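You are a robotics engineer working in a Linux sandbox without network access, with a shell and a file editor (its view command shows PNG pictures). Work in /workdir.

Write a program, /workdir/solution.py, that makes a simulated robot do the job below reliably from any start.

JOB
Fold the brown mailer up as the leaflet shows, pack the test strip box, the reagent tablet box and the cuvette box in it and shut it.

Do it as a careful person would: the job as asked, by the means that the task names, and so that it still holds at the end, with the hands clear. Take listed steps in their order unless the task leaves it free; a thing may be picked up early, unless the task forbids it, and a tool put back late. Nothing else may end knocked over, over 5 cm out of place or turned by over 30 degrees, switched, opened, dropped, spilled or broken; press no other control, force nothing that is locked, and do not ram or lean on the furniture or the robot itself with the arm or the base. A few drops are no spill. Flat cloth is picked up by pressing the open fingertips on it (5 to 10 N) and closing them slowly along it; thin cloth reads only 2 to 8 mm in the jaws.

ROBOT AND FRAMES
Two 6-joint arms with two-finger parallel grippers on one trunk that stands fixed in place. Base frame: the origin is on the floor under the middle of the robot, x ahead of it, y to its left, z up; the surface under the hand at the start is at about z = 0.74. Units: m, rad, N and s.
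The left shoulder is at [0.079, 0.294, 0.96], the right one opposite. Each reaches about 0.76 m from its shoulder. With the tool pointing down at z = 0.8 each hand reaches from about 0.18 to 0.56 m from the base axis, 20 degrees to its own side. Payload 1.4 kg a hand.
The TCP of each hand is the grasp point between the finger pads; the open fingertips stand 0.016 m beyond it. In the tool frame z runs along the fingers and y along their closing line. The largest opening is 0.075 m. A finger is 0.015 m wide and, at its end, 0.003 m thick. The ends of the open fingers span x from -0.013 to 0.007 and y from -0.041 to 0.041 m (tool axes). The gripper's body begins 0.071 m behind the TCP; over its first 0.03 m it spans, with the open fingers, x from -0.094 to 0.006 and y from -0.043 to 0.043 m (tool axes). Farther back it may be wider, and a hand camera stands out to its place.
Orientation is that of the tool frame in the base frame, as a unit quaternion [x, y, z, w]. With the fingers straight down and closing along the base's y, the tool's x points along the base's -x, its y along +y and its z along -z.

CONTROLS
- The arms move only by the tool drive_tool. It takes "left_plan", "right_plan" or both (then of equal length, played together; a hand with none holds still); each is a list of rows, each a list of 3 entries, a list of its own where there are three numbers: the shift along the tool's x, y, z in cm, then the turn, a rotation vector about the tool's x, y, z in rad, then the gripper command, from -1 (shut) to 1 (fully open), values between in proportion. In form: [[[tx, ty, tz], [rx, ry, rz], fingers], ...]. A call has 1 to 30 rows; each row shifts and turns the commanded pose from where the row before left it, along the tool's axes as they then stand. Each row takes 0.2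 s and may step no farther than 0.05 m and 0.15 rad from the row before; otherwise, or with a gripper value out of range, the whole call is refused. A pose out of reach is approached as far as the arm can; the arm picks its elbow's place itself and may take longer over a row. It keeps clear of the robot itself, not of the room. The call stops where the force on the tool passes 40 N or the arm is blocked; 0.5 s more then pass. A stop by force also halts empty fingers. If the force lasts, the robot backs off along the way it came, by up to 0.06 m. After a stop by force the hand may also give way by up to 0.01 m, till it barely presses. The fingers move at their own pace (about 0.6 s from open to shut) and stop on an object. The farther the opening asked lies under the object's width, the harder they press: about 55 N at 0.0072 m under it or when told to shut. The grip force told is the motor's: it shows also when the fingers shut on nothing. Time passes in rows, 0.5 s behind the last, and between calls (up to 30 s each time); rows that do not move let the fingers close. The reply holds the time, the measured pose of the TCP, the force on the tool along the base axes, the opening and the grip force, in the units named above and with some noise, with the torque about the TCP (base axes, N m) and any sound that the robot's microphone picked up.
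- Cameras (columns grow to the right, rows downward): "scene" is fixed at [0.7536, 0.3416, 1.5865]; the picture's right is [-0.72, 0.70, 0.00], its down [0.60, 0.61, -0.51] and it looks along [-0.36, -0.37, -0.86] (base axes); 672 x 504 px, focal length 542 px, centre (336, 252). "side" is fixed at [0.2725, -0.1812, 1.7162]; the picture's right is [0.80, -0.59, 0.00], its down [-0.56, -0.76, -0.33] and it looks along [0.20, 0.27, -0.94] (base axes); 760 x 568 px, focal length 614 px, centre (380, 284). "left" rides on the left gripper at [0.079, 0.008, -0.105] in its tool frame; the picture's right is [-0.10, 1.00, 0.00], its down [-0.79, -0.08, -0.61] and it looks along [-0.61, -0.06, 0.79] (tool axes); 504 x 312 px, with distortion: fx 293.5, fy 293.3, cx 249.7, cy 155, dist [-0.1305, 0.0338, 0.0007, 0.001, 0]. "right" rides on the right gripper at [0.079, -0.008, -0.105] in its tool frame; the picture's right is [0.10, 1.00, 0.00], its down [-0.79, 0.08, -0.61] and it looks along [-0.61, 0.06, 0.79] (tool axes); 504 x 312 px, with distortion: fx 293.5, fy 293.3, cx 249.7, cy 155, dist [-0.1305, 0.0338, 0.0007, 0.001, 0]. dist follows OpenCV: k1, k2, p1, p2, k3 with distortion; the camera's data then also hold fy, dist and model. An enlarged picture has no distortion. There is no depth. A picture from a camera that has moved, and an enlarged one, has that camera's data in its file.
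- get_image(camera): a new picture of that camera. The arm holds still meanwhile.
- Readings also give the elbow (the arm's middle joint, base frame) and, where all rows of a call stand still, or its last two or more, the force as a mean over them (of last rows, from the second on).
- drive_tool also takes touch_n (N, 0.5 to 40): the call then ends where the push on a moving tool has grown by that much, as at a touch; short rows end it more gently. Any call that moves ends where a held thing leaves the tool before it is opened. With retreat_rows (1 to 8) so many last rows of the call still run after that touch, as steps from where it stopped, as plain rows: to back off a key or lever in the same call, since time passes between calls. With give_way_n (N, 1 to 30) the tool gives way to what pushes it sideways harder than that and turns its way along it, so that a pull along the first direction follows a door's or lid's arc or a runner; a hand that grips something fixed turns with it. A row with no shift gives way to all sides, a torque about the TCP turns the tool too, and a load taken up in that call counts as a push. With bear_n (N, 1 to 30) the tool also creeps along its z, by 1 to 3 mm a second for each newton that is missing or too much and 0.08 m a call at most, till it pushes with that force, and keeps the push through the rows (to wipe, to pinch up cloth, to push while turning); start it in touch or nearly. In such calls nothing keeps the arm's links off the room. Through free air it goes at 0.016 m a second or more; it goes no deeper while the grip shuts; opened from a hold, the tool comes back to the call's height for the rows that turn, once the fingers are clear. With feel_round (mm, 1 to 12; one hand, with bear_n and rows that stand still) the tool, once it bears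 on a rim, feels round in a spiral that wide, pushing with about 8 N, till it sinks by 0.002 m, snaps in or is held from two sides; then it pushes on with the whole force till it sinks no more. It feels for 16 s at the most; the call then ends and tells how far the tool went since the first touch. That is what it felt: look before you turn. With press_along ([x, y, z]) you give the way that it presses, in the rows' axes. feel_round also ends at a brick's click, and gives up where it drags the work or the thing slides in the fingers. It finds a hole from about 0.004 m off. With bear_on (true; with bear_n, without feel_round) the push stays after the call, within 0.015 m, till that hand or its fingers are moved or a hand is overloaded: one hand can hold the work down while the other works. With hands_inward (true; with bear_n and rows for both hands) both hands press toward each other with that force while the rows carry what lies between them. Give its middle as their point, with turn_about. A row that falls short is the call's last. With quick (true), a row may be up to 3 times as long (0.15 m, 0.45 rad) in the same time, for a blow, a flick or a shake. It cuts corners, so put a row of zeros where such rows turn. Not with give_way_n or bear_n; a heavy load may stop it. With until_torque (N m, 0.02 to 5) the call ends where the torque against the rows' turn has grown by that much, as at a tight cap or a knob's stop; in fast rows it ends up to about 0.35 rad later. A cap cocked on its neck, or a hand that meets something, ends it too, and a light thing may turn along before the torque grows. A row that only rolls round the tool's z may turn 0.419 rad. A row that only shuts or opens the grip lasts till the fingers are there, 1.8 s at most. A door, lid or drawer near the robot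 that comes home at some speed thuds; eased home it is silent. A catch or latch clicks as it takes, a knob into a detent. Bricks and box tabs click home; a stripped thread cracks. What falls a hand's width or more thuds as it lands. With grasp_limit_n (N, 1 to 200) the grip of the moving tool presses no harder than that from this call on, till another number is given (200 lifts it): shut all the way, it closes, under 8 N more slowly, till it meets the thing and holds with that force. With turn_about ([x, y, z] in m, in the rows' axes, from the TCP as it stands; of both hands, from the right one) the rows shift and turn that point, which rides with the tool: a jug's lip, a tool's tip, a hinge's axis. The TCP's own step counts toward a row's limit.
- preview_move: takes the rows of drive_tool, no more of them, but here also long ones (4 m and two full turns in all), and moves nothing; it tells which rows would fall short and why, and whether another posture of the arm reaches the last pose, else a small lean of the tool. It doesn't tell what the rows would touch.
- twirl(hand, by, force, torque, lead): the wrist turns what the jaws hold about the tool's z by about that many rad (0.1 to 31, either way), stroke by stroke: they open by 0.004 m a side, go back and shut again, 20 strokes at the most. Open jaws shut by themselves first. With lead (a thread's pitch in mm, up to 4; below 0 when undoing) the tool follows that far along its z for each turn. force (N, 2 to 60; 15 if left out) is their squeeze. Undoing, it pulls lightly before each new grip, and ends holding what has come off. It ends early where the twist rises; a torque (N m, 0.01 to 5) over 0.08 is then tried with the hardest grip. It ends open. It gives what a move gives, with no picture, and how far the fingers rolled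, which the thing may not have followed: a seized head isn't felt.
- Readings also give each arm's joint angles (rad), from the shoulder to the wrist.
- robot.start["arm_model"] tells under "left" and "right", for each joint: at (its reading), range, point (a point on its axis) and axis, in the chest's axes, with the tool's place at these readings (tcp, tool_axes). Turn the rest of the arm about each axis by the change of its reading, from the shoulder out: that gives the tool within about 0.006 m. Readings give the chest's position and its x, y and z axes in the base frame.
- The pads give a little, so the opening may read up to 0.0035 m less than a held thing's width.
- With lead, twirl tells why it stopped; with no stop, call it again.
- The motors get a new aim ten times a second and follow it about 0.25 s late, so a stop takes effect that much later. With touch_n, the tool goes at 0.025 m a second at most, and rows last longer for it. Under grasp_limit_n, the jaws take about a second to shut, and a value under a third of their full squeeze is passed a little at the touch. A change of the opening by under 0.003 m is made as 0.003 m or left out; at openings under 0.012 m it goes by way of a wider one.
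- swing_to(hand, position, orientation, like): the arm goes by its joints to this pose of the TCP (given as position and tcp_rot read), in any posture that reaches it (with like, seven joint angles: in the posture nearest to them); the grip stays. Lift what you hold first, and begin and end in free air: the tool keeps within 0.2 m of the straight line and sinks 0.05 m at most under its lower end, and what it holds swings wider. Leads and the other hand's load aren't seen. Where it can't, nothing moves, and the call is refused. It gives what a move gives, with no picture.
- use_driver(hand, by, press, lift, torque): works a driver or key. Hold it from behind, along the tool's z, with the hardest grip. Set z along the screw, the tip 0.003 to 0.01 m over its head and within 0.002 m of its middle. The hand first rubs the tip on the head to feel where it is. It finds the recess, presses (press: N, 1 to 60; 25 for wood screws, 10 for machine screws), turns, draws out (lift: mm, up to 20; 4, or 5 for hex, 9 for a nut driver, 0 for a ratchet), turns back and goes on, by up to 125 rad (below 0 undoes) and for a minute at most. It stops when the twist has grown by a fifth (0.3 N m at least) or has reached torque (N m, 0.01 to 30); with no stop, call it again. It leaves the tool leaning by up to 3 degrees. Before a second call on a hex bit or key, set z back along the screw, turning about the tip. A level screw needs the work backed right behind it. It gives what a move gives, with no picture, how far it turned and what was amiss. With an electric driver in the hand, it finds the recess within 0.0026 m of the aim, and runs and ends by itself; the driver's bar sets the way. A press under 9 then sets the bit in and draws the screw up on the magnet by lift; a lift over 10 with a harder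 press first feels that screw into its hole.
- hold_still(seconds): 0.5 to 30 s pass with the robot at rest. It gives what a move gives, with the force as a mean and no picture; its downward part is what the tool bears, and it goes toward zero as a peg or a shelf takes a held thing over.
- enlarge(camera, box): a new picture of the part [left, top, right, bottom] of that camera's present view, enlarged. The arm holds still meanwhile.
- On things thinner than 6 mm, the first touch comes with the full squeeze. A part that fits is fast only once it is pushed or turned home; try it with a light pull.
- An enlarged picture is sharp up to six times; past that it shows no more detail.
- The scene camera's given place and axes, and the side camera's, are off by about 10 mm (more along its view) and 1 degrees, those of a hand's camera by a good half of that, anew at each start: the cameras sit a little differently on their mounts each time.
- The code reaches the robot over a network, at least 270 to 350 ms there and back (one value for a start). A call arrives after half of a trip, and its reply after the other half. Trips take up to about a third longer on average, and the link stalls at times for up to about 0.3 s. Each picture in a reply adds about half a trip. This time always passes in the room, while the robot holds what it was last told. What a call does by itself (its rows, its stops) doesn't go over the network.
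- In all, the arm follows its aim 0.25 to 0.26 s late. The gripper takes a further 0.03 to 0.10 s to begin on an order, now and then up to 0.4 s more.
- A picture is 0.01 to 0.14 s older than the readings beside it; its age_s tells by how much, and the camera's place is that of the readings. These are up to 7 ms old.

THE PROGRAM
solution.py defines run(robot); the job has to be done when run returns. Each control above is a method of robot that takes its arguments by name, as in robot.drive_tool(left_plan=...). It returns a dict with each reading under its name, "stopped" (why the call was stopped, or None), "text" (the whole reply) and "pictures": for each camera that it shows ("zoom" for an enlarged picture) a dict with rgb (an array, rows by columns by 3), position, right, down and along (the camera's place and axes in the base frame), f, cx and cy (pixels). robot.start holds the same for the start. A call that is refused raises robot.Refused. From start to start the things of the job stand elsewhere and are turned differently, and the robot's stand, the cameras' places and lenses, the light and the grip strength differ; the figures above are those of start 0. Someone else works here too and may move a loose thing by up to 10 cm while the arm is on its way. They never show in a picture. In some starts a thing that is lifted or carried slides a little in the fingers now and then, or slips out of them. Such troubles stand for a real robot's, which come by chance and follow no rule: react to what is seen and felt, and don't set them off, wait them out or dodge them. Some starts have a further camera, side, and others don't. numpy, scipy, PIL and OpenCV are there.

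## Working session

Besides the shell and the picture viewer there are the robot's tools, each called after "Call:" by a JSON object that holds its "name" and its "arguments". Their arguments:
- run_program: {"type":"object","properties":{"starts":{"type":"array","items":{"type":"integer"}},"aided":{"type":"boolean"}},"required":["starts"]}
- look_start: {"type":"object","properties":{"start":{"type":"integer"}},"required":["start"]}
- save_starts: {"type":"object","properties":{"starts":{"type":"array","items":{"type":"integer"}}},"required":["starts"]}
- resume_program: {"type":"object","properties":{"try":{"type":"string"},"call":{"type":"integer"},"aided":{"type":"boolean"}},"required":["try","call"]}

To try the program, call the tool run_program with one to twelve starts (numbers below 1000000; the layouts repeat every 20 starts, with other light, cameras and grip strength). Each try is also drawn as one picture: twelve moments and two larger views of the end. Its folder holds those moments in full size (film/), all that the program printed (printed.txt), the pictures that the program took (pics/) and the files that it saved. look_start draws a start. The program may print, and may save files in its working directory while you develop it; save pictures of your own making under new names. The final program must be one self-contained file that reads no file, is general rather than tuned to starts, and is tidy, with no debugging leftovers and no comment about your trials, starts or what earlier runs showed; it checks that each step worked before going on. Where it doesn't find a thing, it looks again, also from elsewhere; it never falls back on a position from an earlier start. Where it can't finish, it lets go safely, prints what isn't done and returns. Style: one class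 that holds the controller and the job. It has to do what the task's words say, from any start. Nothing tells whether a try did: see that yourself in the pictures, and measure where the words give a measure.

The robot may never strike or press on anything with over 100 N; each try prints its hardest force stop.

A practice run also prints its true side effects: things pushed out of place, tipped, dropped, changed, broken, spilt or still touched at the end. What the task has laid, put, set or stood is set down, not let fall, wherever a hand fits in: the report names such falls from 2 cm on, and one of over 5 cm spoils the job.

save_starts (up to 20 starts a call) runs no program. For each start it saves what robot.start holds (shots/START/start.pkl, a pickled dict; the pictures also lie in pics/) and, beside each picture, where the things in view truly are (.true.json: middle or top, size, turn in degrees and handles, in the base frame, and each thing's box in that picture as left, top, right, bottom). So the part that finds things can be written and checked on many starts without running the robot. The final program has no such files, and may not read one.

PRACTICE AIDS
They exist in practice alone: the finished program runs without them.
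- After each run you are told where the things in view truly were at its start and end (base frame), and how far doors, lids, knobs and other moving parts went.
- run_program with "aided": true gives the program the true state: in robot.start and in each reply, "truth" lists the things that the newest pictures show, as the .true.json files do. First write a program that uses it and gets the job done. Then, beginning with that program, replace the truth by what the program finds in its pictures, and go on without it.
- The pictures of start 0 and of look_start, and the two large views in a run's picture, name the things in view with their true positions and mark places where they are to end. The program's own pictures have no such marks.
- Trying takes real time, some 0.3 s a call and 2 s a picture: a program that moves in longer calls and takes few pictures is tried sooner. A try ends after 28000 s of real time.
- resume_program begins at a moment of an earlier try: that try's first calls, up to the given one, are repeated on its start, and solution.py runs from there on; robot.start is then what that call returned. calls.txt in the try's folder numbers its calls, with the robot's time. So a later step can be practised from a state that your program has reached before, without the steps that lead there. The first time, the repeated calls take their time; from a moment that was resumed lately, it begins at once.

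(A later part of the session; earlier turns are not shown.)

```bash
cd /workdir && cat p1_geom.py p2_vision.py
```

```text
"""Folds a roll-end mailer from its flat blank, packs three small boxes in it and shuts it.

Lengths are in mm and angles in degrees. The mailer's own frame has its origin on the table under
the middle of the floor panel, u toward the lid, v to the left and z up.
"""
import contextlib
from functools import partial

import cv2
import numpy as np
from scipy.optimize import least_squares
from scipy.spatial.transform import Rotation

HANDS = ('left', 'right')
SIDE = {'left': 1, 'right': -1}
TABLE = 740.0
CARD = 3.0
TIP = 16.0
OPEN = 75.0
JOINTS = [0, 1, 3, 4, 5, 6]
U, V, Z = np.eye(3)
OTHER = {'left': 'right', 'right': 'left'}
BOXES = {'test strip box': (70, 42, 17), 'reagent tablet box': (66, 40, 18), 'cuvette box': (56, 44, 17)}
BASE = np.zeros(3)  # the place of the robot's own frame
PARKED = 430.0  # boxes wait this far to the side, clear of the folding
ROBOT_FRONT = 172.0  # the hands stay ahead of this x, clear of the robot's frame

# An arm's errors: joint offsets, turn and shift of its mount, turn and shift of its camera (rad, mm).
USUAL_ERRORS = np.r_[0, 0.018, 0, 0, 0, 0, 0, -0.0165, 0, 0, 0, -2.5, np.zeros(6)]
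ERROR_SPREAD = np.r_[0.015, 0.008, 0.006, 0.06, 0.06, 0.05, 0.006, 0.006, 0.004, 18, 12, 3, [0.008] * 3, [4] * 3]
WRIST_SAG = (7e-5, 6e-5)  # rad per mm that the hand's weight hangs off the two wrist joints
JOINT_STIFFNESS = np.array([300, 400, 250, 17, 15, 11]) * 1000.0  # N mm per rad
FINGER_ENDS = np.array([[5.1, 39.8, 15.5], [5.1, -39.8, 15.5]])  # as the hand's camera sees them
HAND_CORNERS = np.array([(x, k * y, z) for k in (1, -1) for x, y, z in (
    (-94, 55, -58), (100, 20, -116), (100, 20, -150), (-44, 60, -200))], float)  # from the fingertips

# Postures of the left hand for taking pictures: the fingertips' place, then heading and leans.
CALIBRATION = [((-40, 130, 160), (0, 0, 0)), ((0, 170, 70), (0, 0, 25)), ((110, 130, 60), (0, -20, 15)),
               ((30, 170, 80), (-90, 0, 0)), ((0, 125, 100), (45, 0, 10)), ((-50, 125, 70), (-20, -12, 0))]
OVERVIEW = [((300, 200, 230), (0, 0, 10)), ((400, 130, 200), (0, -15, 10)), ((300, 350, 230), (-60, 0, 10))]
SEARCH = [((385, 470, 210), (-80, -10, 0)), ((385, 360, 210), (-90, -10, 0)), ((385, 250, 210), (-90, -10, 0)),
          ((420, 330, 200), (0, -15, 0))]
WATCH = [((-30, 160, 170), (0, -10, 20)), ((10, 170, 170), (-90, -10, 10)), ((-40, 190, 110), (-45, 0, 15))]

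# The way of the finger that rolls a side wall: v, z, the leans, the opening and the push along v and z.
SIDE_ROLL = [(205, 9, -10, 56, 0, 0, 0), (198, 30, -12, 56, 0, -0.5, 1.5), (183, 56, -16, 56, 0, -1, 1.5),
             (160, 82, -20, 56, 30, -1.5, 1), (132, 98, -24, 56, 58, -2, 0.5), (104, 103, -28, 56, 60, -2.5, 0),
             (84, 102, -28, 56, 60, -5, -1), (68, 97, -28, 54, 60, -4.5, -3), (54, 80, -28, 35, 56, -2, -5),
             (50, 62, -28, 18, 54, 0, -6), (50, 45, -28, 5, 52, 2, -6), (54, 28, -28, 0, 48, 3, -5),
             (56, 20, -28, 0, 46, 3, -3)]


def blank_panels():
    """Name -> (parent, point on the crease, crease axis, outline) for every panel of the blank.

    The floor's own crease stands for the whole mailer rocking on the foot of its back wall.
    """
    def both(half):
        return half + [(u, -v) for u, v in half[::-1]]

    panels = {
        'floor': (None, (54, 0), V, both([(-54, 98), (54, 98)])),
        'front': ('floor', (-54, 0), V, both([(-54, 95), (-114.5, 95)])),
        'back': ('floor', (54, 0), -V, both([(54, 95), (115, 95)])),
        'lid': ('back', (115, 0), -V, both([(115, 87), (220, 87)])),
        'flap': ('lid', (220, 0), -V, both([(220, 82), (253, 82), (263, 79), (271, 71), (273.7, 61)]))}
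    ear = [(57, 95), (57.3, 140.5), (61, 144), (97.5, 144), (112.5, 120), (112.5, 95)]
    for hand, k in SIDE.items():
        for name, parent, crease, outline in (
                ('front ear', 'front', 95, [(-u, v) for u, v in ear]),
                ('back ear', 'back', 95, ear),
                ('outer', 'floor', 98.3, [(-55, 98.3), (-55, 159.4), (55, 159.4), (55, 98.3)]),
                ('top', hand + ' outer', 159.4, [(-51.5, 159.4), (-51.5, 166), (51.5, 166), (51.5, 159.4)]),
                ('inner', hand + ' top', 166, [(-51.5, 166), (-47.7, 224.5), (47.7, 224.5), (51.5, 166)]),
                ('front tab', hand + ' inner', 224.5, [(-38.5, 224.5), (-36.5, 228), (-20.5, 228), (-18, 224.5)]),
                ('back tab', hand + ' inner', 224.5, [(38.5, 224.5), (36.5, 228), (20.5, 228), (18, 224.5)]),
                ('wing', 'lid', 87, [(117.5, 87), (121, 102), (129, 114), (143, 127), (162, 138.5),
                                     (195, 138.5), (212, 87)])):
            panels[f'{hand} {name}'] = (parent, (0, k * crease), k * U, [(u, k * v) for u, v in outline])
    return panels


PANELS = blank_panels()


def turn(vector):
    """The rotation matrix of a rotation vector in rad."""
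    return cv2.Rodrigues(np.asarray(vector, float))[0]


def turn_vector(matrix):
    return Rotation.from_matrix(matrix).as_rotvec()


def about(axis, degrees):
    return turn(np.asarray(axis, float) * np.radians(degrees))


def cos_sin(degrees):
    return np.cos(np.radians(degrees)), np.sin(np.radians(degrees))


def attitude(heading, lean_u=0, lean_v=0):
    """A tool orientation: the fingers flare toward heading, and the wrist leans toward u and v."""
    return about(V, lean_u) @ about(U, -lean_v) @ about(Z, heading) @ np.diag([-1.0, 1.0, -1.0])


def stance(hand, tip, angles, opening=None, push=None):
    """A station as given for the left hand, and its mirror image for the right one."""
    mirror = np.array([1, SIDE[hand], 1])
    return (mirror * tip, attitude(*np.multiply(angles, [SIDE[hand], 1, SIDE[hand]])), opening,
            None if push is None else mirror * push)


def shifted(station, shift):
    return (station[0] + shift, *station[1:3])


def backed(station, distance):
    return shifted(station, -distance * station[1][:, 2])


def closing_line(tool, toward):
    """The direction from the middle of the jaws to the finger that lies toward this side."""
    return tool[:, 1] * np.sign(tool[:, 1] @ toward)


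def frame_of(place):
    """Rotation and origin of a thing that lies on the table at (x, y, yaw)."""
    return about(Z, place[2]), np.array([place[0], place[1], TABLE])


def panel_frames(folds):
    """Rotation and shift of each panel in the mailer's frame, given the angles of the creases."""
    frames = {}
    for name, (parent, point, axis, _) in PANELS.items():
        rot, shift = frames.get(parent, (np.eye(3), np.zeros(3)))
        if folds.get(name):
            bend, pivot = about(axis, folds[name]), np.array([*point, CARD / 2])
            rot, shift = rot @ bend, shift + rot @ (pivot - bend @ pivot)
        frames[name] = rot, shift
    return frames


def on_panel(name, point, folds):
    """Where a point of the flat blank is with these folds, and which way its panel's inside faces."""
    rot, shift = panel_frames(folds)[name]
    return rot @ point + shift, rot[:, 2]


def chain(arm, joints):
    """TCP, tool axes, joint points and joint axes of the nominal arm at these joint angles."""
    rot, shift, points, axes = np.eye(3), np.zeros(3), [], []
    for point, axis, angle in zip(arm['points'], arm['axes'], joints - arm['at']):
        points.append(rot @ point + shift)
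        axes.append(rot @ axis)
        step = turn(axis * angle)
        rot, shift = rot @ step, shift + rot @ (point - step @ point)
    return rot @ arm['tcp'] + shift, rot @ arm['tool'], np.array(points), np.array(axes)


def true_chain(arm, joints, errors):
    """Like chain, with the arm's errors: six joint offsets, then the turn and shift of its mount."""
    tcp, tool, points, axes = chain(arm, joints)
    hand = tcp + tool @ [-35, 0, -85]
    sag = np.zeros(6)
    for j in (3, 4):
        sag[j] = WRIST_SAG[j - 3] * np.cross(hand - points[j], -Z) @ axes[j]
    tcp, tool, points, axes = chain(arm, joints + errors[:6] + sag)
    rot, foot = turn(errors[6:9]), arm['points'][0]
    shift = foot - rot @ foot + errors[9:12]
    return rot @ tcp + shift, rot @ tool, points @ rot.T + shift, axes @ rot.T


def solve_joints(forward, tcp, tool, joints):
    """The joint angles near the given ones at which forward() gives this pose, and the miss in mm."""
    for _ in range(40):
        at, rot, points, axes = forward(joints)
        miss = np.r_[tcp - at, 200 * turn_vector(tool @ rot.T)]
        if np.linalg.norm(miss) < 0.02:
            break
        slope = np.r_[np.cross(axes, at - points).T, 200 * axes.T]
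        step = np.linalg.solve(slope.T @ slope + 10 * np.eye(6), slope.T @ miss)
        joints = joints + step * min(1, 0.4 / np.abs(step).max())
    return joints, np.linalg.norm(miss)


def nominal_arm(model, chest):
    axes = np.array(model['axis'])[JOINTS]
    return {'at': np.array(model['at'])[JOINTS], 'range': np.array(model['range'])[JOINTS],
            'axes': axes / np.linalg.norm(axes, axis=1, keepdims=True),
            'points': (np.array(model['point'])[JOINTS] + chest) * 1000,
            'tcp': (np.array(model['tcp']) + chest) * 1000,
            'tool': Rotation.from_matrix(np.array(model['tool_axes']).T).as_matrix()}


def rim_samples(spacing=4.0):
    """For each panel, points along the top and bottom of its outline and the outline's direction."""
    samples = {}
    for name, panel in PANELS.items():
        corners = np.array(panel[3], float)
        points, ways = [], []
        for a, b in zip(corners, np.roll(corners, -1, 0)):
            length = np.linalg.norm(b - a)
            count = max(1, round(length / spacing))
            for k in range(count):
                for z in (0, CARD):
                    points.append([*(a + (b - a) * (k + 0.5) / count), z])
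                    ways.append([*((b - a) / length), 0])
        solid = np.array([[*corner, z] for corner in corners for z in (0, CARD)])
        samples[name] = np.array(points), np.array(ways), solid
    return samples


RIMS = rim_samples()


def to_pixels(view, points):
    """Pixels of points that are given in the camera's own axes."""
    xy = points[:, :2] / np.maximum(points[:, 2:], 1e-3)
    if view.get('dist') is not None:
        k1, k2, p1, p2 = view['dist'][:4]
        r2 = np.minimum((xy ** 2).sum(1, keepdims=True), 1.6)
        x, y = xy[:, :1], xy[:, 1:]
        xy = xy * (1 + k1 * r2 + k2 * r2 * r2) + np.c_[2 * p1 * x * y + p2 * (r2 + 2 * x * x),
                                                       p1 * (r2 + 2 * y * y) + 2 * p2 * x * y]
    return xy * [view['f'], view.get('fy', view['f'])] + [view['cx'], view['cy']]


def project(view, points):
    return to_pixels(view, (np.atleast_2d(points) - view['eye']) @ view['rot'].T)


def nudged(view, change):
    """The view with its camera turned about a point in front of it, and shifted."""
    rot = turn(change[:3]) @ view['rot']
    pivot = view['eye'] + view['depth'] * view['rot'][2]
    return {**view, 'rot': rot, 'eye': pivot - rot.T @ (view['depth'] * Z + change[3:])}


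def sample(image, pixels):
    pixels = pixels.astype(np.float32)
    return cv2.remap(image, pixels[..., 0], pixels[..., 1], cv2.INTER_LINEAR, borderMode=cv2.BORDER_CONSTANT)


def own_fingers(rgb):
    """Where a hand camera's picture shows the dark gripper it rides on."""
    light = cv2.GaussianBlur(rgb.max(2).astype(np.float32), (0, 0), 1)
    dark = (light < 0.22 * np.percentile(light, 85)).astype(np.uint8)
    dark[:100] = 0
    dark[-3:] = 1
    labels = cv2.connectedComponents(dark)[1]
    return cv2.dilate((labels == labels[-1, 0]).astype(np.uint8), np.ones((7, 7))) > 0


def brownness(rgb):
    """1 on brown card, -1 on the blue table and about 0 on grey things, in light and in shadow."""
    smooth = cv2.GaussianBlur(rgb.astype(np.float32), (0, 0), 0.7)
    red, blue, light = smooth[..., 0], smooth[..., 2], smooth.mean(2)
    hue = (red - blue) / (red + blue + 12)
    lit = light > 0.8 * np.percentile(light, 60)
    card, table = hue[lit & (hue > 0.08)], hue[lit & (hue < -0.08)]
    high = np.median(card) if len(card) > 200 else 0.22
    low = np.median(table) if len(table) > 200 else -0.22
    return np.clip((hue - (high + low) / 2) / (0.3 * (high - low)), -1, 1).astype(np.float32)


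def box_colour(view, name):
    """Where a view has the colour of this box, judged against the colour of the table."""
    logs = np.log(cv2.GaussianBlur(view['rgb'].astype(np.float32), (0, 0), 0.7) + 8)
    table = logs[view['brown'] < -0.5]
    table = table if len(table) > 200 else logs.reshape(-1, 3)
    logs -= np.median(table[table[:, 1] >= np.median(table[:, 1])], 0)
    warmth, redness, light = logs[..., 0] - logs[..., 2], logs[..., 0] - logs[..., 1], logs.mean(2)
    if name == 'test strip box':
        mask = (redness > 0.6) & (redness + 0.35 * light > 0.5)
    elif name == 'reagent tablet box':
        mask = warmth < -0.3
    else:
        mask = (warmth > 0.17) & (warmth < 0.5) & (light > -0.25) & (2 * warmth + light > 0.6)
    mask = cv2.morphologyEx((mask & (view['hidden'] == 0)).astype(np.uint8), cv2.MORPH_OPEN, np.ones((2, 2)))
    mask = cv2.morphologyEx(mask, cv2.MORPH_CLOSE, np.ones((3, 3)))
    return cv2.morphologyEx(mask, cv2.MORPH_OPEN, np.ones((4, 4)))


def find_boxes(view, name):
    """Score (1 at best) and place of each patch of a view that may be this box, lying flat."""
    length, width, height = BOXES[name]
    foot = height * (0.7 if name == 'cuvette box' else 0.4)
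    corners = np.array([(u * length / 2, v * width / 2, z) for u in (1, -1) for v in (1, -1) for z in (foot, height)])

    def outline(place):
        rot, origin = frame_of(place)
        return cv2.convexHull(project(view, corners @ rot.T + origin).astype(np.float32))

    def overlap(place):
        model = outline(place)
        both = cv2.intersectConvexConvex(model, patch)[0]
        return both / (cv2.contourArea(model) + cv2.contourArea(patch) - both)

    found = []
    for contour in cv2.findContours(box_colour(view, name), cv2.RETR_EXTERNAL, cv2.CHAIN_APPROX_SIMPLE)[0]:
        patch = cv2.convexHull(contour.astype(np.float32))
        if cv2.contourArea(contour) < max(120, 0.55 * cv2.contourArea(patch)):
            continue
        middle = on_level(view, (patch.min(0) + patch.max(0)).ravel() / 2, (foot + height) / 2)
        if not (100 < middle[0] < 800 and abs(middle[1]) < 620):
            continue
        place = max((np.r_[middle, yaw] for yaw in range(-90, 90, 10)), key=overlap)
        for step in (4, 2, 2, 1, 1, 0.5):
            for unit in np.eye(3):
                place = max((place + k * step * unit for k in (0, -1, 1, -2, 2)), key=overlap)
        found.append((overlap(place), place))
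    return found


def on_level(view, pixel, height):
    """The x and y at which a pixel's ray comes down to this height over the table."""
    ray = Z.copy()
    for _ in range(12):
        ray[:2] += (pixel - to_pixels(view, ray[None])[0]) / view['f']
    ray = ray @ view['rot']
    return (view['eye'] + ray * (TABLE + height - view['eye'][2]) / min(ray[2], -1e-3))[:2]


def from_above(view, xs, ys):
    """A view's brownness, laid out on a grid on the table; 0 where unseen."""
    points = np.stack([*np.meshgrid(xs, ys, indexing='ij'), np.full((len(xs), len(ys)), TABLE)], -1)
    seen = (points.reshape(-1, 3) - view['eye']) @ view['rot'].T
    pixels = np.where(seen[:, 2:] > 20, to_pixels(view, seen), -9)
    return sample(view['brown'], pixels.reshape(len(xs), len(ys), 2))


def footprint(place, xs, ys):
    """Which cells of a grid on the table the flat blank covers."""
    mask = np.zeros((len(xs), len(ys)), np.uint8)
    for panel in PANELS.values():
        corners = np.array(panel[3]) @ about(Z, place[2])[:2, :2].T + place[:2]
        cells = (corners - [xs[0], ys[0]])[:, ::-1] / (xs[1] - xs[0])
        cv2.fillConvexPoly(mask, np.round(cells * 16).astype(np.int32), 1, shift=4)
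    return mask


def find_blank(views):
    """The score (1 at best) and place at which the flat blank covers card and has table around it."""
    xs, ys, around = np.arange(0, 900, 6.0), np.arange(-600, 600, 6.0), np.arange(-318, 319, 6.0)
    charts = np.array([from_above(view, xs, ys) for view in views])
    chart = (charts.sum(0) / (np.abs(charts).sum(0) + 0.2)).astype(np.float32)
    best = -1, None
    for yaw in range(-180, 180, 4):
        inside = footprint(np.array([0, 0, yaw]), around, around)
        ring = cv2.dilate(inside, np.ones((9, 9))) - inside
        score = cv2.filter2D(chart, -1, (inside / inside.sum() - ring / ring.sum()) / 2,
                             borderType=cv2.BORDER_CONSTANT)
        row, col = np.unravel_index(score.argmax(), score.shape)
        if score[row, col] > best[0]:
            best = score[row, col], np.array([xs[row], ys[col], yaw])
    return best


def free_depth(views, place):
    """Up to which x the table is free behind the flat blank."""
    xs, ys = np.arange(place[0], 900, 4.0), np.arange(-90, 90, 4.0)
    table = np.any([from_above(view, xs, ys) < -0.5 for view in views], 0)
    free = (table | (cv2.dilate(footprint(place, xs, ys), np.ones((7, 7))) > 0)).mean(1) > 0.5
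    return xs[np.argmin(np.r_[free[:-1], False])]


def placed_frames(place, folds):
    rot, origin = frame_of(place)
    return {name: (rot @ r, rot @ t + origin) for name, (r, t) in panel_frames(folds).items()}


def silhouette(view, frames):
    """The mailer's outline in a view: panel numbers, points in their panels, pixels, outward normals."""
    height, width = view['rgb'].shape[:2]
    mask = np.zeros((height * 4, width * 4), np.uint8)
    parts = []
    for number, (name, (points, ways, solid)) in enumerate(RIMS.items()):
        rot = view['rot'] @ frames[name][0]
        shift = view['rot'] @ (frames[name][1] - view['eye'])
        seen = points @ rot.T + shift
        hull = np.r_[seen, solid @ rot.T + shift]
        hull = hull[hull[:, 2] > 15]
        if len(hull) > 2:
            corners = np.clip((to_pixels(view, hull) + 0.5) * 4, -2e4, 2e4).astype(np.int32)
            cv2.fillConvexPoly(mask, cv2.convexHull(corners), 1)
        parts.append((np.full(len(points), number), points, seen, seen + 0.5 * ways @ rot.T))
    numbers, points, seen, ahead = map(np.concatenate, zip(*parts))
    pixels = to_pixels(view, seen)
    along = to_pixels(view, ahead) - pixels
    normals = along[:, ::-1] * [1, -1] / (np.linalg.norm(along, axis=1, keepdims=True) + 1e-9)

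    def covered(distance):
        return sample(mask, ((pixels + normals * distance + 0.5) * 4 - 0.5)[None])[0] > 0

    normals[covered(2) & ~covered(-2)] *= -1
    keep = (seen[:, 2] > 20) & (pixels > 5).all(1) & (pixels < [width - 6, height - 6]).all(1)
    keep &= ~covered(0.7) & ~covered(3) & ~covered(5) & covered(-2) & covered(-5)
    return numbers[keep], points[keep], pixels[keep], normals[keep]


def covered_card(views, place, folds):
    """How many more pixels of card than of table the mailer would cover in the views."""
    solids = [RIMS[name][2] @ rot.T + shift for name, (rot, shift) in placed_frames(place, folds).items()]
    corners, ends, total = np.concatenate(solids), np.cumsum([len(solid) for solid in solids])[:-1], 0
    for view in views:
        seen = (corners - view['eye']) @ view['rot'].T
        pixels = np.clip(to_pixels(view, seen) * 8, -2e5, 2e5).astype(np.int32)
        brown = view['brown'][::2, ::2]
        mask = np.zeros(brown.shape, np.uint8)
        for panel, ahead in zip(np.split(pixels, ends), np.split(seen[:, 2] > 15, ends)):
            if ahead.sum() > 2:
                cv2.fillConvexPoly(mask, cv2.convexHull(panel[ahead]), 1, shift=4)
        total += 4 * brown[mask > 0].sum()
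    return total


def rough_fit(views, place, folds, creases=()):
    """Tries the creases' angles and the place, one at a time, for what covers the card best."""
    def state(x):
        return place + x[:3], {**folds, **{name: folds.get(name, 0) + x[3 + k] for k, name in enumerate(creases)}}

    def score(x):
        return covered_card(views, *state(x)) - len(views) * (4 * np.abs(x[:3]).sum() + np.abs(x[3:]).sum())

    x = np.zeros(3 + len(creases))
    for step in (8, 4, 2):
        for k, unit in enumerate(np.eye(len(x))):
            if k < 3:
                changes = np.arange(-4, 5) * step * (0.4 if k == 2 else 1)
            else:
                now = folds.get(creases[k - 3], 0) + x[k]
                changes = np.r_[0, np.arange(-40, 125, 2 * step) - now]
            x = max((x + change * unit for change in changes), key=score)
    return state(x)


def card_edges(brown, pixels, normals, reach):
    """How far along each normal the card gives way to the table, and where it clearly does."""
    steps = np.arange(-reach - 4, reach + 4.1, 0.5)
    profile = sample(brown, pixels[:, None] + normals[:, None] * steps[None, :, None])
    sums = np.cumsum(np.pad(profile, ((0, 0), (1, 0))), 1)
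    at, rows = np.arange(8, len(steps) - 8), np.arange(len(pixels))
    inside, outside = (sums[:, at] - sums[:, at - 8]) / 8, (sums[:, at + 1] - sums[:, at + 9]) / 8
    score = np.where((inside > 0.35) & (outside > 0.35), inside + outside - 0.3 * (steps[at] / reach) ** 2, -9)
    best = score.argmax(1)
    near = profile[rows[:, None], at[best][:, None] + np.arange(-3, 4)]
    return steps[at[best]] + 0.25 * near.sum(1), score[rows, best] > 0.8


def fit_mailer(views, place, folds, place_doubt, fold_doubts=None, camera_doubt=(0.2, 0.7), reach=30):
    """Moves the mailer, its creases and the cameras, each within its doubt, till the outline fits."""
    names = list(fold_doubts or {})
    doubt = np.r_[place_doubt, [fold_doubts[name] for name in names],
                  np.tile(np.repeat([np.radians(camera_doubt[0]), camera_doubt[1]], 3), len(views))]
    first = 3 + len(names)

    def state(z):
        x = z * doubt
        bent = {**folds, **{name: folds.get(name, 0) + x[3 + k] for k, name in enumerate(names)}}
        return place + x[:3], bent, [nudged(view, x[first + 6 * k:][:6]) for k, view in enumerate(views)]

    def misses(z):
        where, bent, cameras = state(z)
        rots, shifts = map(np.array, zip(*placed_frames(where, bent).values()))
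        return np.concatenate([
            ((project(camera, np.einsum('nij,nj->ni', rots[numbers], points) + shifts[numbers]) - found)
             * normals).sum(1) for camera, (numbers, points, found, normals) in zip(cameras, matches)])

    z = np.zeros(len(doubt))
    for span in [s for s in (48, 36, 24, 16, 10, 6) if s <= reach * 1.2] + [4, 3, 3]:
        where, bent, cameras = state(z)
        frames, matches, expected = placed_frames(where, bent), [], []
        for camera in cameras:
            numbers, points, pixels, normals = silhouette(camera, frames)
            if len(pixels):
                offset, clear = card_edges(camera['brown'], pixels, normals, span)
                expected.append(numbers[~sample(camera['hidden'], pixels[None])[0].astype(bool)])
            else:
                offset, clear = np.zeros(0), np.zeros(0, bool)
            matches.append((numbers[clear], points[clear], (pixels + normals * offset[:, None])[clear],
                            normals[clear]))
        if sum(len(match[0]) for match in matches) < 12:
            return None
        miss = misses(z)
        slope = np.stack([(misses(z + 1e-3 * e) - miss) / 1e-3 for e in np.eye(len(z))], 1)
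        for k in range(5):
            scale = max(span / (3 + 1.5 * k), 0.7)
            weight = 0.25 / (scale ** 2 + miss ** 2)
            information = slope.T @ (slope * weight[:, None]) + np.eye(len(z))
            step = -np.linalg.solve(information, slope.T @ (weight * miss) + z)
            z, miss = z + step, miss + slope @ step
    where, bent, cameras = state(z)
    good = np.concatenate([match[0] for match in matches])[np.abs(miss) < 1.5]
    return {'place': where, 'folds': bent, 'views': cameras,
            'spread': np.linalg.inv(information) * np.outer(doubt, doubt),
            'found': dict(zip(PANELS, np.bincount(good, minlength=len(PANELS)))),
            'expected': dict(zip(PANELS, np.bincount(np.concatenate(expected), minlength=len(PANELS)))),
            'count': len(good)}


def fingertip_pixel(light, guess):
    """The end of the dark finger that points up near this pixel."""
    col, row = np.round(guess).astype(int)
    window = cv2.resize(light[row - 30:row + 30, col - 28:col + 28], None, fx=4, fy=4,
                        interpolation=cv2.INTER_CUBIC)
    dark = window < (np.percentile(window, 5) + np.median(window[:100])) / 2
    _, labels, stats, _ = cv2.connectedComponentsWithStats(dark.astype(np.uint8))
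    finger = labels == 1 + stats[1:, cv2.CC_STAT_AREA].argmax()
    top = min(np.argmax(finger.sum(1) >= 8), len(finger) - 13)
    return np.array([(np.flatnonzero(finger[top + 12]).mean() + 0.5) / 4 + col - 28.5, top / 4 + row - 30.5])
```

```bash
cd /workdir && cat p3_ctrl.py
```

```text
class Trouble(Exception):
    """A step of the job could not be done."""


class Interrupted(Trouble):
    """A move did not go as planned; the step can be tried again."""


class MailerPacker:
    """The controller of both arms, and the job."""

    def __init__(self, robot):
        self.robot = robot
        self.reading = robot.start
        chest = np.array(robot.start['chest position'])
        self.arms = {hand: nominal_arm(robot.start['arm_model'][hand], chest) for hand in HANDS}
        self.errors = {hand: USUAL_ERRORS.copy() for hand in HANDS}
        self.aim = {hand: self.read_pose(hand) for hand in HANDS}
        self.opening = {hand: self.gap(hand) for hand in HANDS}
        self.place = None
        self.folds = dict.fromkeys(PANELS, 0.0)
        self.free_depth = None
        self.boxes = {}

    # ---- Where the hands are

    def read_pose(self, hand):
        return (np.array(self.reading[hand + '_position']) * 1000,
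                Rotation.from_quat(self.reading[hand + '_tcp_rot']).as_matrix())

    def gap(self, hand):
        return self.reading[hand + '_finger_gap'] * 1000

    def joints(self, hand):
        coarse = np.array(self.reading[hand + '_joint angles'])[JOINTS]
        return solve_joints(lambda q: chain(self.arms[hand], q), *self.read_pose(hand), coarse)[0]

    def pose(self, hand, place=None):
        """Where the middle between the fingertips truly is, and the attitude, in the mailer's frame."""
        tcp, tool = true_chain(self.arms[hand], self.joints(hand), self.errors[hand])[:2]
        rot, origin = frame_of(self.place if place is None else place)
        return rot.T @ (tcp + TIP * tool[:, 2] - origin), rot.T @ tool

    # ---- Moving

    def command_for(self, hand, tip, tool, push, joints, place):
        """The pose to command, and its joints, so that the fingertips stand at tip and exert push."""
        arm, errors = self.arms[hand], self.errors[hand]
        rot, origin = frame_of(place)
        tip, tool = rot @ tip + origin, rot @ tool
        joints = solve_joints(lambda q: true_chain(arm, q, errors), tip - TIP * tool[:, 2], tool, joints)[0]
        points, axes = true_chain(arm, joints, errors)[2:]
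        give = (np.cross(axes, tip - points) @ (rot @ push[:3]) + axes @ (rot @ push[3:])) / JOINT_STIFFNESS
        return chain(arm, joints + give)[:2], joints

    def can_reach(self, hand, station):
        """Whether a hand can take a station over the table, clear of the robot and of what stands behind."""
        arm, (tip, tool) = self.arms[hand], station[:2]
        joints, miss = solve_joints(lambda q: true_chain(arm, q, self.errors[hand]),
                                    tip + TABLE * Z - TIP * tool[:, 2], tool, self.joints(hand))
        margin = np.minimum(joints - arm['range'][:, 0], arm['range'][:, 1] - joints).min()
        x, y, z = (tip + HAND_CORNERS @ tool.T).T
        hits = (x < ROBOT_FRONT) & (z < 200) | (x > self.free_depth + 20) & (np.abs(y) < 280)
        return miss < 1 and margin > 0.06 and joints[2] > 0.4 and not hits.any()

    def move(self, left=None, right=None, step=45, spin=8, place=None, **options):
        """Drives each hand through its stations, both in step with each other.

        A station is (tip, attitude[, opening[, push]]). step and spin limit a row, in mm and degrees.
        """
        place = self.place if place is None else place
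        ways = {hand: [] if way is None else way if isinstance(way, list) else [way]
                for hand, way in zip(HANDS, (left, right))}
        joints, rows = {hand: self.joints(hand) for hand in HANDS}, {hand: [] for hand in HANDS}
        for k in range(max(map(len, ways.values()))):
            ends = dict(self.aim)
            for hand in HANDS:
                if k < len(ways[hand]):
                    tip, tool, opening, push = (*ways[hand][k], None, None)[:4]
                    push = np.r_[[] if push is None else push, np.zeros(6)][:6]
                    ends[hand], joints[hand] = self.command_for(hand, np.array(tip, float), tool, push,
                                                                joints[hand], place)
                    self.opening[hand] = self.opening[hand] if opening is None else opening
            shifts = {h: ends[h][0] + TIP * ends[h][1][:, 2] - self.aim[h][0] - TIP * self.aim[h][1][:, 2]
                      for h in HANDS}
            turns = {h: turn_vector(self.aim[h][1].T @ ends[h][1]) for h in HANDS}
            count = int(np.ceil(max(0.5, *(np.linalg.norm(shifts[h]) / step for h in HANDS),
                                    *(np.degrees(np.linalg.norm(turns[h])) / spin for h in HANDS))))
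            for hand in HANDS:
                for _ in range(count):
                    tcp, tool = self.aim[hand]
                    turned = tool @ turn(turns[hand] / count)
                    shift = shifts[hand] / count + TIP * (tool[:, 2] - turned[:, 2])
                    rows[hand].append([(tool.T @ shift / 10).tolist(), (turns[hand] / count).tolist(),
                                       float(np.clip(2 * self.opening[hand] / OPEN - 1, -1, 1))])
                    self.aim[hand] = tcp + shift, turned
        for k in range(0, len(rows['left']), 30):
            self.reading = self.robot.drive_tool(left_plan=rows['left'][k:k + 30],
                                                 right_plan=rows['right'][k:k + 30], **options)
            if self.reading['stopped'] or 'out of reach' in self.reading['text']:
                self.aim = {hand: self.read_pose(hand) for hand in HANDS}
                raise Interrupted(self.reading['stopped'] or 'a pose was out of reach')

    def drive(self, hand, way, **options):
        self.move(**{hand: way}, **options)

    def follow(self, hand, stations, drift):
        """Drives through stations that shift by drift(), making up for what the hand gives way."""
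        offset = np.zeros(3)
        for station in stations:
            self.drive(hand, (station[0] + drift() + offset, *station[1:]), step=8)
            offset += 0.7 * (station[0] + drift() - self.pose(hand)[0])
            offset *= min(1, 22 / np.linalg.norm(offset))

    def rider(self, hand, point):
        """A function that tells how far a point that rides with this hand has gone since now."""
        tip, tool = self.pose(hand)
        arm = tool.T @ (np.array(point) - tip)

        def drift():
            tip_now, tool_now = self.pose(hand)
            return tip_now + tool_now @ arm - point
        return drift

    def wait(self, seconds):
        self.reading = self.robot.hold_still(seconds=seconds)

    def let_go(self):
        """Opens both grips a little and draws the hands back along their fingers."""
        ways = {}
        for hand in HANDS:
            here = (*self.pose(hand, BASE), min(self.gap(hand) + 14, OPEN))
            ways[hand] = [here] * 3 + [backed(here, np.clip(170 - here[0][2], 0, 90))]
        with contextlib.suppress(Interrupted):
            self.move(**ways, place=BASE, step=20, grasp_limit_n=200)
        for hand in HANDS:  # a stop leaves the commanded pose uncertain; this sets it anew
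            tcp, tool = self.read_pose(hand)
            with contextlib.suppress(self.robot.Refused):
                self.reading = self.robot.swing_to(hand=hand, position=(tcp / 1000).tolist(),
                                                   orientation=Rotation.from_matrix(tool).as_quat().tolist(),
                                                   like=self.reading[hand + '_joint angles'])
                self.aim[hand] = tcp, tool

    def attempt(self, action, done, tries=3):
        """Repeats an action, which ends by looking at what it did, till its result is there."""
        reason = 'it did not take'
        for _ in range(tries):
            if done():
                return
            try:
                action()
            except Interrupted as trouble:
                reason = str(trouble)
                self.let_go()
                self.survey()
        if not done():
            raise Trouble(reason)

    # ---- Seeing

    def view_of(self, name, picture):
        """A picture with its camera's true pose and the maps that the fits use."""
        view = {key: picture[key] for key in ('rgb', 'f', 'fy', 'cx', 'cy', 'dist') if key in picture}
        view['rot'] = Rotation.from_matrix([picture['right'], picture['down'], picture['along']]).as_matrix()
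        view['eye'] = np.array(picture['position']) * 1000
        view['brown'] = brownness(view['rgb'])
        view['hidden'] = np.zeros(view['brown'].shape, np.uint8)
        view['depth'] = 900.0
        if name in HANDS:
            tcp, tool = self.read_pose(name)
            view.update(depth=145.0, joints=self.joints(name),
                        mount=(view['rot'] @ tool, tool.T @ (view['eye'] - tcp)))
            view['rot'], view['eye'] = self.hand_camera(name, view, self.errors[name])
            view['hidden'] = own_fingers(view['rgb']).astype(np.uint8)
            view['brown'][view['hidden'] > 0] = 0
        return view

    def hand_camera(self, hand, view, errors):
        tcp, tool = true_chain(self.arms[hand], view['joints'], errors)[:2]
        return view['mount'][0] @ turn(-errors[12:15]) @ tool.T, tcp + tool @ (view['mount'][1] + errors[15:])

    def look(self, name):
        reply = self.robot.get_image(camera=name)
        self.reading = {**self.reading, **reply}
        return self.view_of(name, reply['pictures'][name])

    def look_from(self, postures, hands=HANDS, place=None):
        """Pictures by the hands' cameras from these postures."""
        views = []
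        for posture in postures:
            self.move(**{hand: [stance(hand, *posture, OPEN)] * 2 for hand in hands}, place=place)
            views += [self.look(hand) for hand in hands]
        return views

    def solve_errors(self, shots):
        """Finds both arms' errors and the blank's place from hand pictures fitted to the flat blank."""
        start, ends = self.place.copy(), {}
        for hand in HANDS:
            views = [view for name, view, _, _ in shots if name == hand]
            light = np.percentile([view['rgb'].max(2) for view in views], 70, axis=0).astype(np.float32)
            rot, eye = views[0]['mount']
            ends[hand] = views[0], [fingertip_pixel(light, guess)
                                    for guess in to_pixels(views[0], (FINGER_ENDS - eye) @ rot.T)]

        def state(z):
            return ({hand: USUAL_ERRORS + ERROR_SPREAD * z[18 * k:][:18] for k, hand in enumerate(HANDS)},
                    start + z[36:] * [30, 30, 5])

        def misses(z):
            errors, place = state(z)
            true_rot, true_origin = frame_of(place)
            out = [z]
            for hand, view, (seen_rot, seen_origin), weight in shots:
                back = seen_rot @ true_rot.T
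                rot, eye = self.hand_camera(hand, view, errors[hand])
                rot, eye = rot @ back.T, back @ (eye - true_origin) + seen_origin
                out.append(weight @ np.r_[turn_vector(view['rot'] @ rot.T),
                                          view['rot'] @ (eye + view['depth'] * rot[2] - view['eye'])
                                          - view['depth'] * Z])
            for hand, (view, pixels) in ends.items():
                rot, eye = view['mount'][0] @ turn(-errors[hand][12:15]), view['mount'][1] + errors[hand][15:]
                out.append(2 * (to_pixels(view, (FINGER_ENDS - eye) @ rot.T) - pixels).ravel())
            return np.concatenate(out)

        result = least_squares(misses, np.zeros(39), loss='soft_l1', f_scale=2, max_nfev=15)
        self.errors, self.place = state(result.x)
        return result.cost / len(shots)

    def calibrate(self):
        """Looks at the flat blank from several postures to learn where the hands truly are."""
        level = np.array([np.clip(self.place[0], 340, 380), self.place[1], 0])
        shots = []
        for posture in CALIBRATION:
            for hand, view in zip(HANDS, self.look_from([posture], place=level)):
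                place = rough_fit([view], self.place, {})[0]
                fit = fit_mailer([view], place, {}, [1e-3] * 3, camera_doubt=(4.5, 15), reach=24)
                if fit and fit['count'] > 70:
                    spread = 2 * fit['spread'][3:, 3:] + np.diag([np.radians(0.1) ** 2] * 3 + [0.16] * 3)
                    shots.append((hand, fit['views'][0], frame_of(place),
                                  np.linalg.cholesky(np.linalg.inv(spread)).T))
        return (all(sum(shot[0] == hand for shot in shots) >= 4 for hand in HANDS)
                and self.solve_errors(shots) < 12)

    def survey(self, expected=None, hands=HANDS):
        """Looks at the mailer to find its place and folds; expected holds the creases just worked."""
        self.estimate(self.look_from(WATCH, hands), expected or {})

    def estimate(self, views, expected):
        guesses = [{**self.folds, **expected}] + [self.folds] * bool(expected)
        place, folds = max((rough_fit(views, self.place, folds, list(expected)) for folds in guesses),
                           key=lambda state: covered_card(views, *state))
        doubts = {name: 2 for name in ('front', 'back', 'lid')} | {name: 8 for name in expected}
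        fit = fit_mailer(views, place, folds, [5, 5, 2], doubts, reach=10)
        if not fit:
            raise Trouble('the mailer is not where it was')
        self.place, self.folds = fit['place'], fit['folds']
```

```bash
cd /workdir && sed -n 1,290p p4_job.py
```

```text
    def get_ready(self):
        """Finds the blank, calibrates both arms on it and measures the free table."""
        views = [self.view_of(name, picture) for name, picture in self.robot.start['pictures'].items()]
        for posture in OVERVIEW:
            score, self.place = find_blank(views + self.look_from([posture], place=BASE) + [self.look('scene')])
            if score > 0.3 and self.calibrate():
                self.free_depth = free_depth(self.look_from(OVERVIEW[:2], place=BASE), self.place)
                return
            views = []
        raise Trouble('the flat blank was not found')

    # ---- The small boxes

    def side_of(self, place):
        return 'left' if place[1] > 0 else 'right'

    def in_mailer_frame(self, place):
        return np.r_[(about(Z, -self.place[2]) @ (place - self.place))[:2], place[2] - self.place[2]]

    def rest(self, *hands):
        self.move(**{hand: stance(hand, *WATCH[0]) for hand in hands or HANDS})

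    def close_look(self, name, place):
        """The place of a box as seen from close above, or None if it is not about there."""
        hand, (u, v, _) = self.side_of(place), self.in_mailer_frame(place)
        k, within = SIDE[hand], self.folds['back'] > 45 and abs(v) < 190 and u < 100
        if within:
            tip = frame_of(self.place)[0] @ [min(u, 0) - 12, v + k * 15, 125] + [*self.place[:2], 0]
            options = [(tip, about(Z, self.place[2]) @ attitude(-k * 90, -8, 0), 30)]
        else:
            options = [backed(self.box_grip(place, k * heading, lean, OPEN), 115)
                       for lean in (0, -17, 15, -33, -45) for heading in (0, -45, 45, -90)]
        for station in options:
            if self.can_reach(hand, station):
                self.drive(hand, [station] * 2, place=BASE)
                found = [(score, seen) for score, seen in find_boxes(self.look(hand), name)
                         if score > 0.7 and np.linalg.norm((seen - place)[:2]) < 130]
                return max(found, key=lambda item: item[0])[1] if found else None
        return None

    def search(self):
        """For each box the likely places on the table, the likeliest first."""
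        self.rest()
        views = self.look_from(SEARCH, place=BASE)
        self.rest()
        places = {}
        for name in BOXES:
            found = [(score, place) for view in views for score, place in find_boxes(view, name)
                     if score > 0.35 and (place[0] < self.free_depth - 15 or abs(place[1]) > 240)]
            places[name] = [place for _, place in sorted(found, key=lambda item: -item[0])]
        return places

    def locate(self, name):
        """Looks for a box where it was last, then all over the table."""
        guesses = [self.boxes[name]] if name in self.boxes else []
        for _ in range(3):
            for guess in guesses[:4]:
                place = self.close_look(name, guess)
                if place is not None:
                    self.boxes[name] = place
                    return place
            found = self.search()
            self.boxes = {**{key: places[0] for key, places in found.items() if places}, **self.boxes}
            guesses = found[name]
        raise Trouble(f'the {name} was not found')

    def box_grip(self, place, heading, lean, opening=0, lift=0):
        """The station that holds a box across its width, with the wrist leaning along its length."""
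        yaw = about(Z, heading)
        return np.array([*place[:2], 6 + lift]) + yaw @ U * lean / 4, yaw @ attitude(0, lean, 0), opening

    def grips(self, hand, place, leans):
        """The headings and leans at which a hand can take a box."""
        heading = (place[2] + 90) % 180 - 90
        return [(turned, lean) for lean in leans for turned in (heading, heading - np.copysign(180, heading))
                if all(self.can_reach(hand, self.box_grip(place, turned, lean, lift=lift)) for lift in (0, 70))]

    def pick_up(self, hand, name, heading, lean):
        place, width = self.boxes[name], BOXES[name][1]
        self.drive(hand, [self.box_grip(place, heading, lean, width + 24, lift) for lift in (70, 25, 0)],
                   place=BASE, step=25)
        self.drive(hand, [self.box_grip(place, heading, lean)] * 6, place=BASE, grasp_limit_n=16)
        if abs(self.gap(hand) - width) > 5:
            raise Interrupted(f'the {name} was missed')

    def carry(self, hand, name, way, place):
        """Carries a box along these stations and sets it down at the last."""
        try:
            self.drive(hand, way, place=place, step=25)
        finally:
            self.boxes[name] = np.r_[self.pose(hand, BASE)[0][:2], 0]
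        width = self.gap(hand)
        if width < BOXES[name][1] - 6:
            raise Interrupted(f'the {name} slipped out')
        loose = (*way[-1][:2], width + 6)
        self.drive(hand, [loose] * 3 + [shifted(loose, 25 * Z), shifted(loose, [-5, 0, 90])], place=place,
                   step=25, grasp_limit_n=200)

    def slide_nearer(self, name):
        """Slides a box that cannot be gripped where it lies toward the middle of the hand's reach."""
        place = self.boxes[name]
        hand, top = self.side_of(place), np.r_[place[:2], BOXES[name][2] - 1]
        way = np.r_[430 - place[0], SIDE[hand] * 330 - place[1], 0]
        way *= min(1, 100 / np.linalg.norm(way))
        for lean in (0, -20, 15, -35, 28, -50):
            tool = attitude(-SIDE[hand] * 90, lean, 0)
            if all(self.can_reach(hand, (tip, tool)) for tip in (top, top + 45 * Z, top + way)):
                self.drive(hand, [(top + z * Z, tool, 0) for z in (45, 6, 1)], place=BASE, step=25)
                self.drive(hand, [(tip, tool, 0, -6 * Z) for tip in (top, top + way, top + way)]
                           + [(top + way + z * Z, tool, 0) for z in (3, 45)], place=BASE, step=12)
                self.boxes[name] = place + way
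                return
        raise Trouble(f'the {name} is out of reach')

    def park(self, name):
        """Moves a box to a free spot at the side of the table, with its length along x."""
        place = self.boxes[name]
        hand = self.side_of(place)
        others = [other[:2] for key, other in self.boxes.items() if key != name]
        spots = [np.array([x, SIDE[hand] * PARKED, 0]) for x in (380, 490, 430, 350, 460, 520, 335, 550)]
        plans = ((grip, spot) for grip in self.grips(hand, place, (0, -17, -33, 15)) for spot in spots
                 if all(np.linalg.norm(spot[:2] - other) > 92 for other in others)
                 and (0, grip[1]) in self.grips(hand, spot, grip[1:]))
        grip, spot = next(plans, (None, None))
        if not grip:
            return self.slide_nearer(name)
        self.pick_up(hand, name, *grip)
        self.carry(hand, name, [self.box_grip(place, *grip, lift=30), self.box_grip(spot, 0, grip[1], lift=30),
                                self.box_grip(spot, 0, grip[1], lift=6), self.box_grip(spot, 0, grip[1])], BASE)

    def clear_work_area(self):
        """Makes sure that no box lies where the blank or the hands will pass."""
        for name in BOXES:
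            for _ in range(5):
                if abs(self.locate(name)[1]) > PARKED - 35:
                    break
                try:
                    self.park(name)
                except Interrupted:
                    self.let_go()
            else:
                raise Trouble(f'the {name} could not be moved aside')
        self.rest()

    def put_in(self, name, slot):
        place = self.boxes[name]
        hand = self.side_of(place)
        grip = next(iter(self.grips(hand, place, [-33])), None)
        if not grip:
            return self.park(name)
        self.pick_up(hand, name, *grip)
        rot, tilt = frame_of(self.place)[0], about(U, slot / 6)

        def over(v, lift, tilted=np.eye(3)):
            tip, tool, _ = self.box_grip((2, v), 0, -33, lift=lift)
            return rot @ tip + [*self.place[:2], 0], rot @ tilted @ tool, 0

        beside = SIDE[hand] * 200
        self.carry(hand, name, [self.box_grip(place, *grip, lift=30), over(beside, 30), over(beside * 0.8, 88),
                                *(over(slot, lift + abs(slot) / 18, tilt) for lift in (85, 30, 12, CARD))], BASE)

    def pack(self, name, slot):
        for _ in range(6):
            u, v, _ = self.in_mailer_frame(self.locate(name))
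            if abs(u) < 40 and abs(v) < 75:
                return self.rest()
            try:
                self.put_in(name, slot)
            except Interrupted:
                self.let_go()
        raise Trouble(f'the {name} could not be packed')

    # ---- The front and back walls

    def drag(self, goal, u, v):
        """Slides the mailer to goal under the fingertips, which press on it at u and at v on each side."""
        count = int(max(np.linalg.norm((goal - self.place)[:2]) / 10, abs(goal[2] - self.place[2]) / 4)) + 2
        ways, ends = {}, {}
        for hand, k in SIDE.items():
            path = [about(Z, place[2]) @ [u, k * v, 2] + [place[0], place[1], 0]
                    for place in np.linspace(self.place, goal, count)]
            tool = about(Z, (self.place[2] + goal[2]) / 2) @ attitude(k * 60, -6, k * 10)
            push = 12 * (0.35 * (path[-1] - path[0]) / (np.linalg.norm(path[-1] - path[0]) + 1) - Z)
            ways[hand] = ([(path[0] + z * Z, tool, 0) for z in (60, 6, 1)] + [(path[0], tool, 0, -12 * Z)]
                          + [(tip, tool, 0, push) for tip in path])
            ends[hand] = ways[hand][-1]
        self.move(**ways, place=BASE)
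        short = {hand: (ends[hand][0] - self.pose(hand, BASE)[0]) * [1, 1, 0] for hand in HANDS}
        self.move(**{hand: [(tip + 1.5 * short[hand], tool, 0, push)] * 2 + [(tip, tool, 0, -12 * Z)]
                     + [(tip + z * Z, tool, 0) for z in (2, 50)] for hand, (tip, tool, _, push) in ends.items()},
                  place=BASE)
        self.place = goal
        self.survey()

    def bring_to(self, least, most):
        """Sets the mailer straight in front of the robot, with its middle between these x."""
        def there():
            return least < self.place[0] < most and abs(self.place[1]) < 15 and abs(self.place[2]) < 4

        spot = (80, 120) if self.folds['back'] < 5 else (-10, 135)
        self.attempt(partial(self.drag, np.array([max(most - 8, (least + most) / 2), 0, 0]), *spot), there, 4)

    def prise(self, wall):
        """Lifts a flat wall a little: one finger holds its crease down, the other takes its edge up."""
        outward = U if wall == 'back' else -U

        def lever(angle, span=56, press=32, share=0.0, opening=0):
            rot, shift = panel_frames({wall: angle})[wall]
            tool = rot @ turn(np.cross(Z, outward) * 3 / span) @ attitude(-90)
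            across, force = closing_line(tool, rot @ outward), -press * Z
            edge = rot @ ((115.5 if opening else 112.5) * outward + 104 * V) + shift
            return (edge - 1.2 * Z - across * span / 2, tool, opening,
                    np.r_[force, np.cross(across * span * (share - 0.5), force)])

        down, up = self.holder(-15, -70, attitude(0, 0, -30), 12)
        ready = lever(0, 64, 0, opening=64)
        self.move([shifted(ready, 40 * Z), shifted(ready, 12 * Z)], down[0])
        self.move(right=down)
        self.drive('left', [shifted(ready, 4 * Z), shifted(ready, 1.5 * Z), lever(0, 64, share=0.35, opening=64)], step=5)
        self.drive('left', [lever(0, 57, share=0.25)] * 6, grasp_limit_n=17)
        for angle in (5, 10, 15, 20, 26, 32, 38, 38, 38, 26, 15):
            if self.gap('left') < 48:
                raise Interrupted(f'the {wall} wall slipped from the finger')
            self.drive('left', lever(angle), spin=4)
        loose = lever(15, 62, 0, opening=self.gap('left') + 7)
        self.drive('left', [(*lever(15)[:2], loose[2], -20 * Z)] * 2 + [loose, backed(loose, 50)], grasp_limit_n=200)
        self.move(right=up)
        self.survey({wall: 14, 'floor': 13} if wall == 'back' else {wall: 14})

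    def holder(self, u, v, tool, press, pull=0):
        """The stations that bring shut fingertips down to hold the card, and those that lift them."""
        on = (np.array([u, v, 2.0]), tool, 0)
        return ([backed(on, 50), shifted(on, 6 * Z), shifted(on, Z), (*on, -press / 2 * Z), (*on, [pull, 0, -press])],
                [shifted(on, 2 * Z), shifted(on, 10 * Z), backed(on, 50)])

    def lift_back(self):
        """Takes the lid's left wing between the open fingers and swings the back wall half up."""
        def fork(angle, push=0, out=0):
            tool, rot = about(-V, 15 + angle / 4) @ attitude(0, 0, 60), about(-V, angle)
            edge = [54, 138.5 + out, CARD / 2] + rot @ [131, 0, -CARD / 2]
            return (edge + 16 * tool[:, 2] - 6 * tool[:, 0] + 15 * closing_line(tool, Z), tool, 30,
                    push * rot @ [0, -0.4, 1])

        down, up = self.holder(-5, -30, attitude(90, -20, -30), 20)
        start = self.folds['back'] - 2.5
        self.move(stance('left', (140, 190, 90), (-45, 0, 30), 30), down[0])
        self.move(fork(start, out=35), down)
        self.move(fork(start), step=15)
        self.move([fork(angle, 2.2) for angle in np.linspace(start + 9, 110, 10)], step=20)
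        self.wait(4)
        self.move([fork(angle) for angle in (95, 80, 65, 55)] + [fork(55, out=60)], step=20)
        self.move(right=up)
        self.folds['floor'] = 0
        self.survey({'back': 51, 'left wing': 10})

    def overfold_front(self):
        """Pushes the front wall so far over that it springs back to upright."""
        def stick(angle, push=0, off=0):
            tool = attitude(np.interp(angle, [90, 140], [90, 125]), -18, -25)
            radius, over = np.interp(angle, [90, 115], [60, 50]), np.interp(angle, [45, 75, 90, 120], [11, 18, 18, 0])
            tip = [-54, -28, CARD / 2] + about(V, angle) @ [-radius, 0, -CARD / 2]
            return tip + over * tool[:, 2] - (4 + off) * U, tool, 0, push * about(V, max(angle, 45)) @ Z

        down, up = self.holder(30, -26, attitude(-90, 8, 30), 26, -3)
        start = self.folds['front']
        self.move(down[0], shifted(stick(start, off=8), 50 * Z))
        self.move(down, stick(start, off=8))
        self.move(right=[stick(start, 3)] * 3, step=8)
        self.move(right=[stick(angle, 6 if 60 < angle < 125 else 7.5)
                         for angle in (20, 30, 45, 60, 75, 90, 105, 120, 130, 140, 146, 150, 150) if angle > start], step=8)
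        self.wait(6)
        self.move(right=[stick(angle) for angle in (130, 110, 90)] + [stick(75, off=5), backed(stick(75, off=5), 60)],
                  step=15)
        self.move(up)
        self.survey({'front': 88, 'left front ear': -20, 'right front ear': -20})

    def overfold_back(self):
        """Draws the back wall and the lid so far over that they spring back to upright."""
        def stick(angle, radius, lean_u, lean_v, over=0, push=0, off=0):
            tool, rot = attitude(-90, lean_u, lean_v), about(-V, angle)
            return ([54, -20, CARD / 2] + rot @ [radius, 0, -CARD / 2] + over * tool[:, 2]
                    + (4 + off) * closing_line(tool, U), tool, 0, push * rot[:, 2])

        down, up = self.holder(0, -150, attitude(0, 0, -30), 20)
        start = self.folds['back']
        self.move(stance('left', (60, 120, 250), (-90, -35, 40), 0), stance('right', (-20, 190, 100), (0, 0, 30), 0))
        self.move(stick(start, 220, -35, 40, -20, off=12), down[0])
        self.move(stick(start, 220, -35, 40, 25, off=12), down)
        self.move([stick(angle, 220, -32, 37, 25, 1) for angle in np.linspace(start + 3, 88, 3)], step=20)
```

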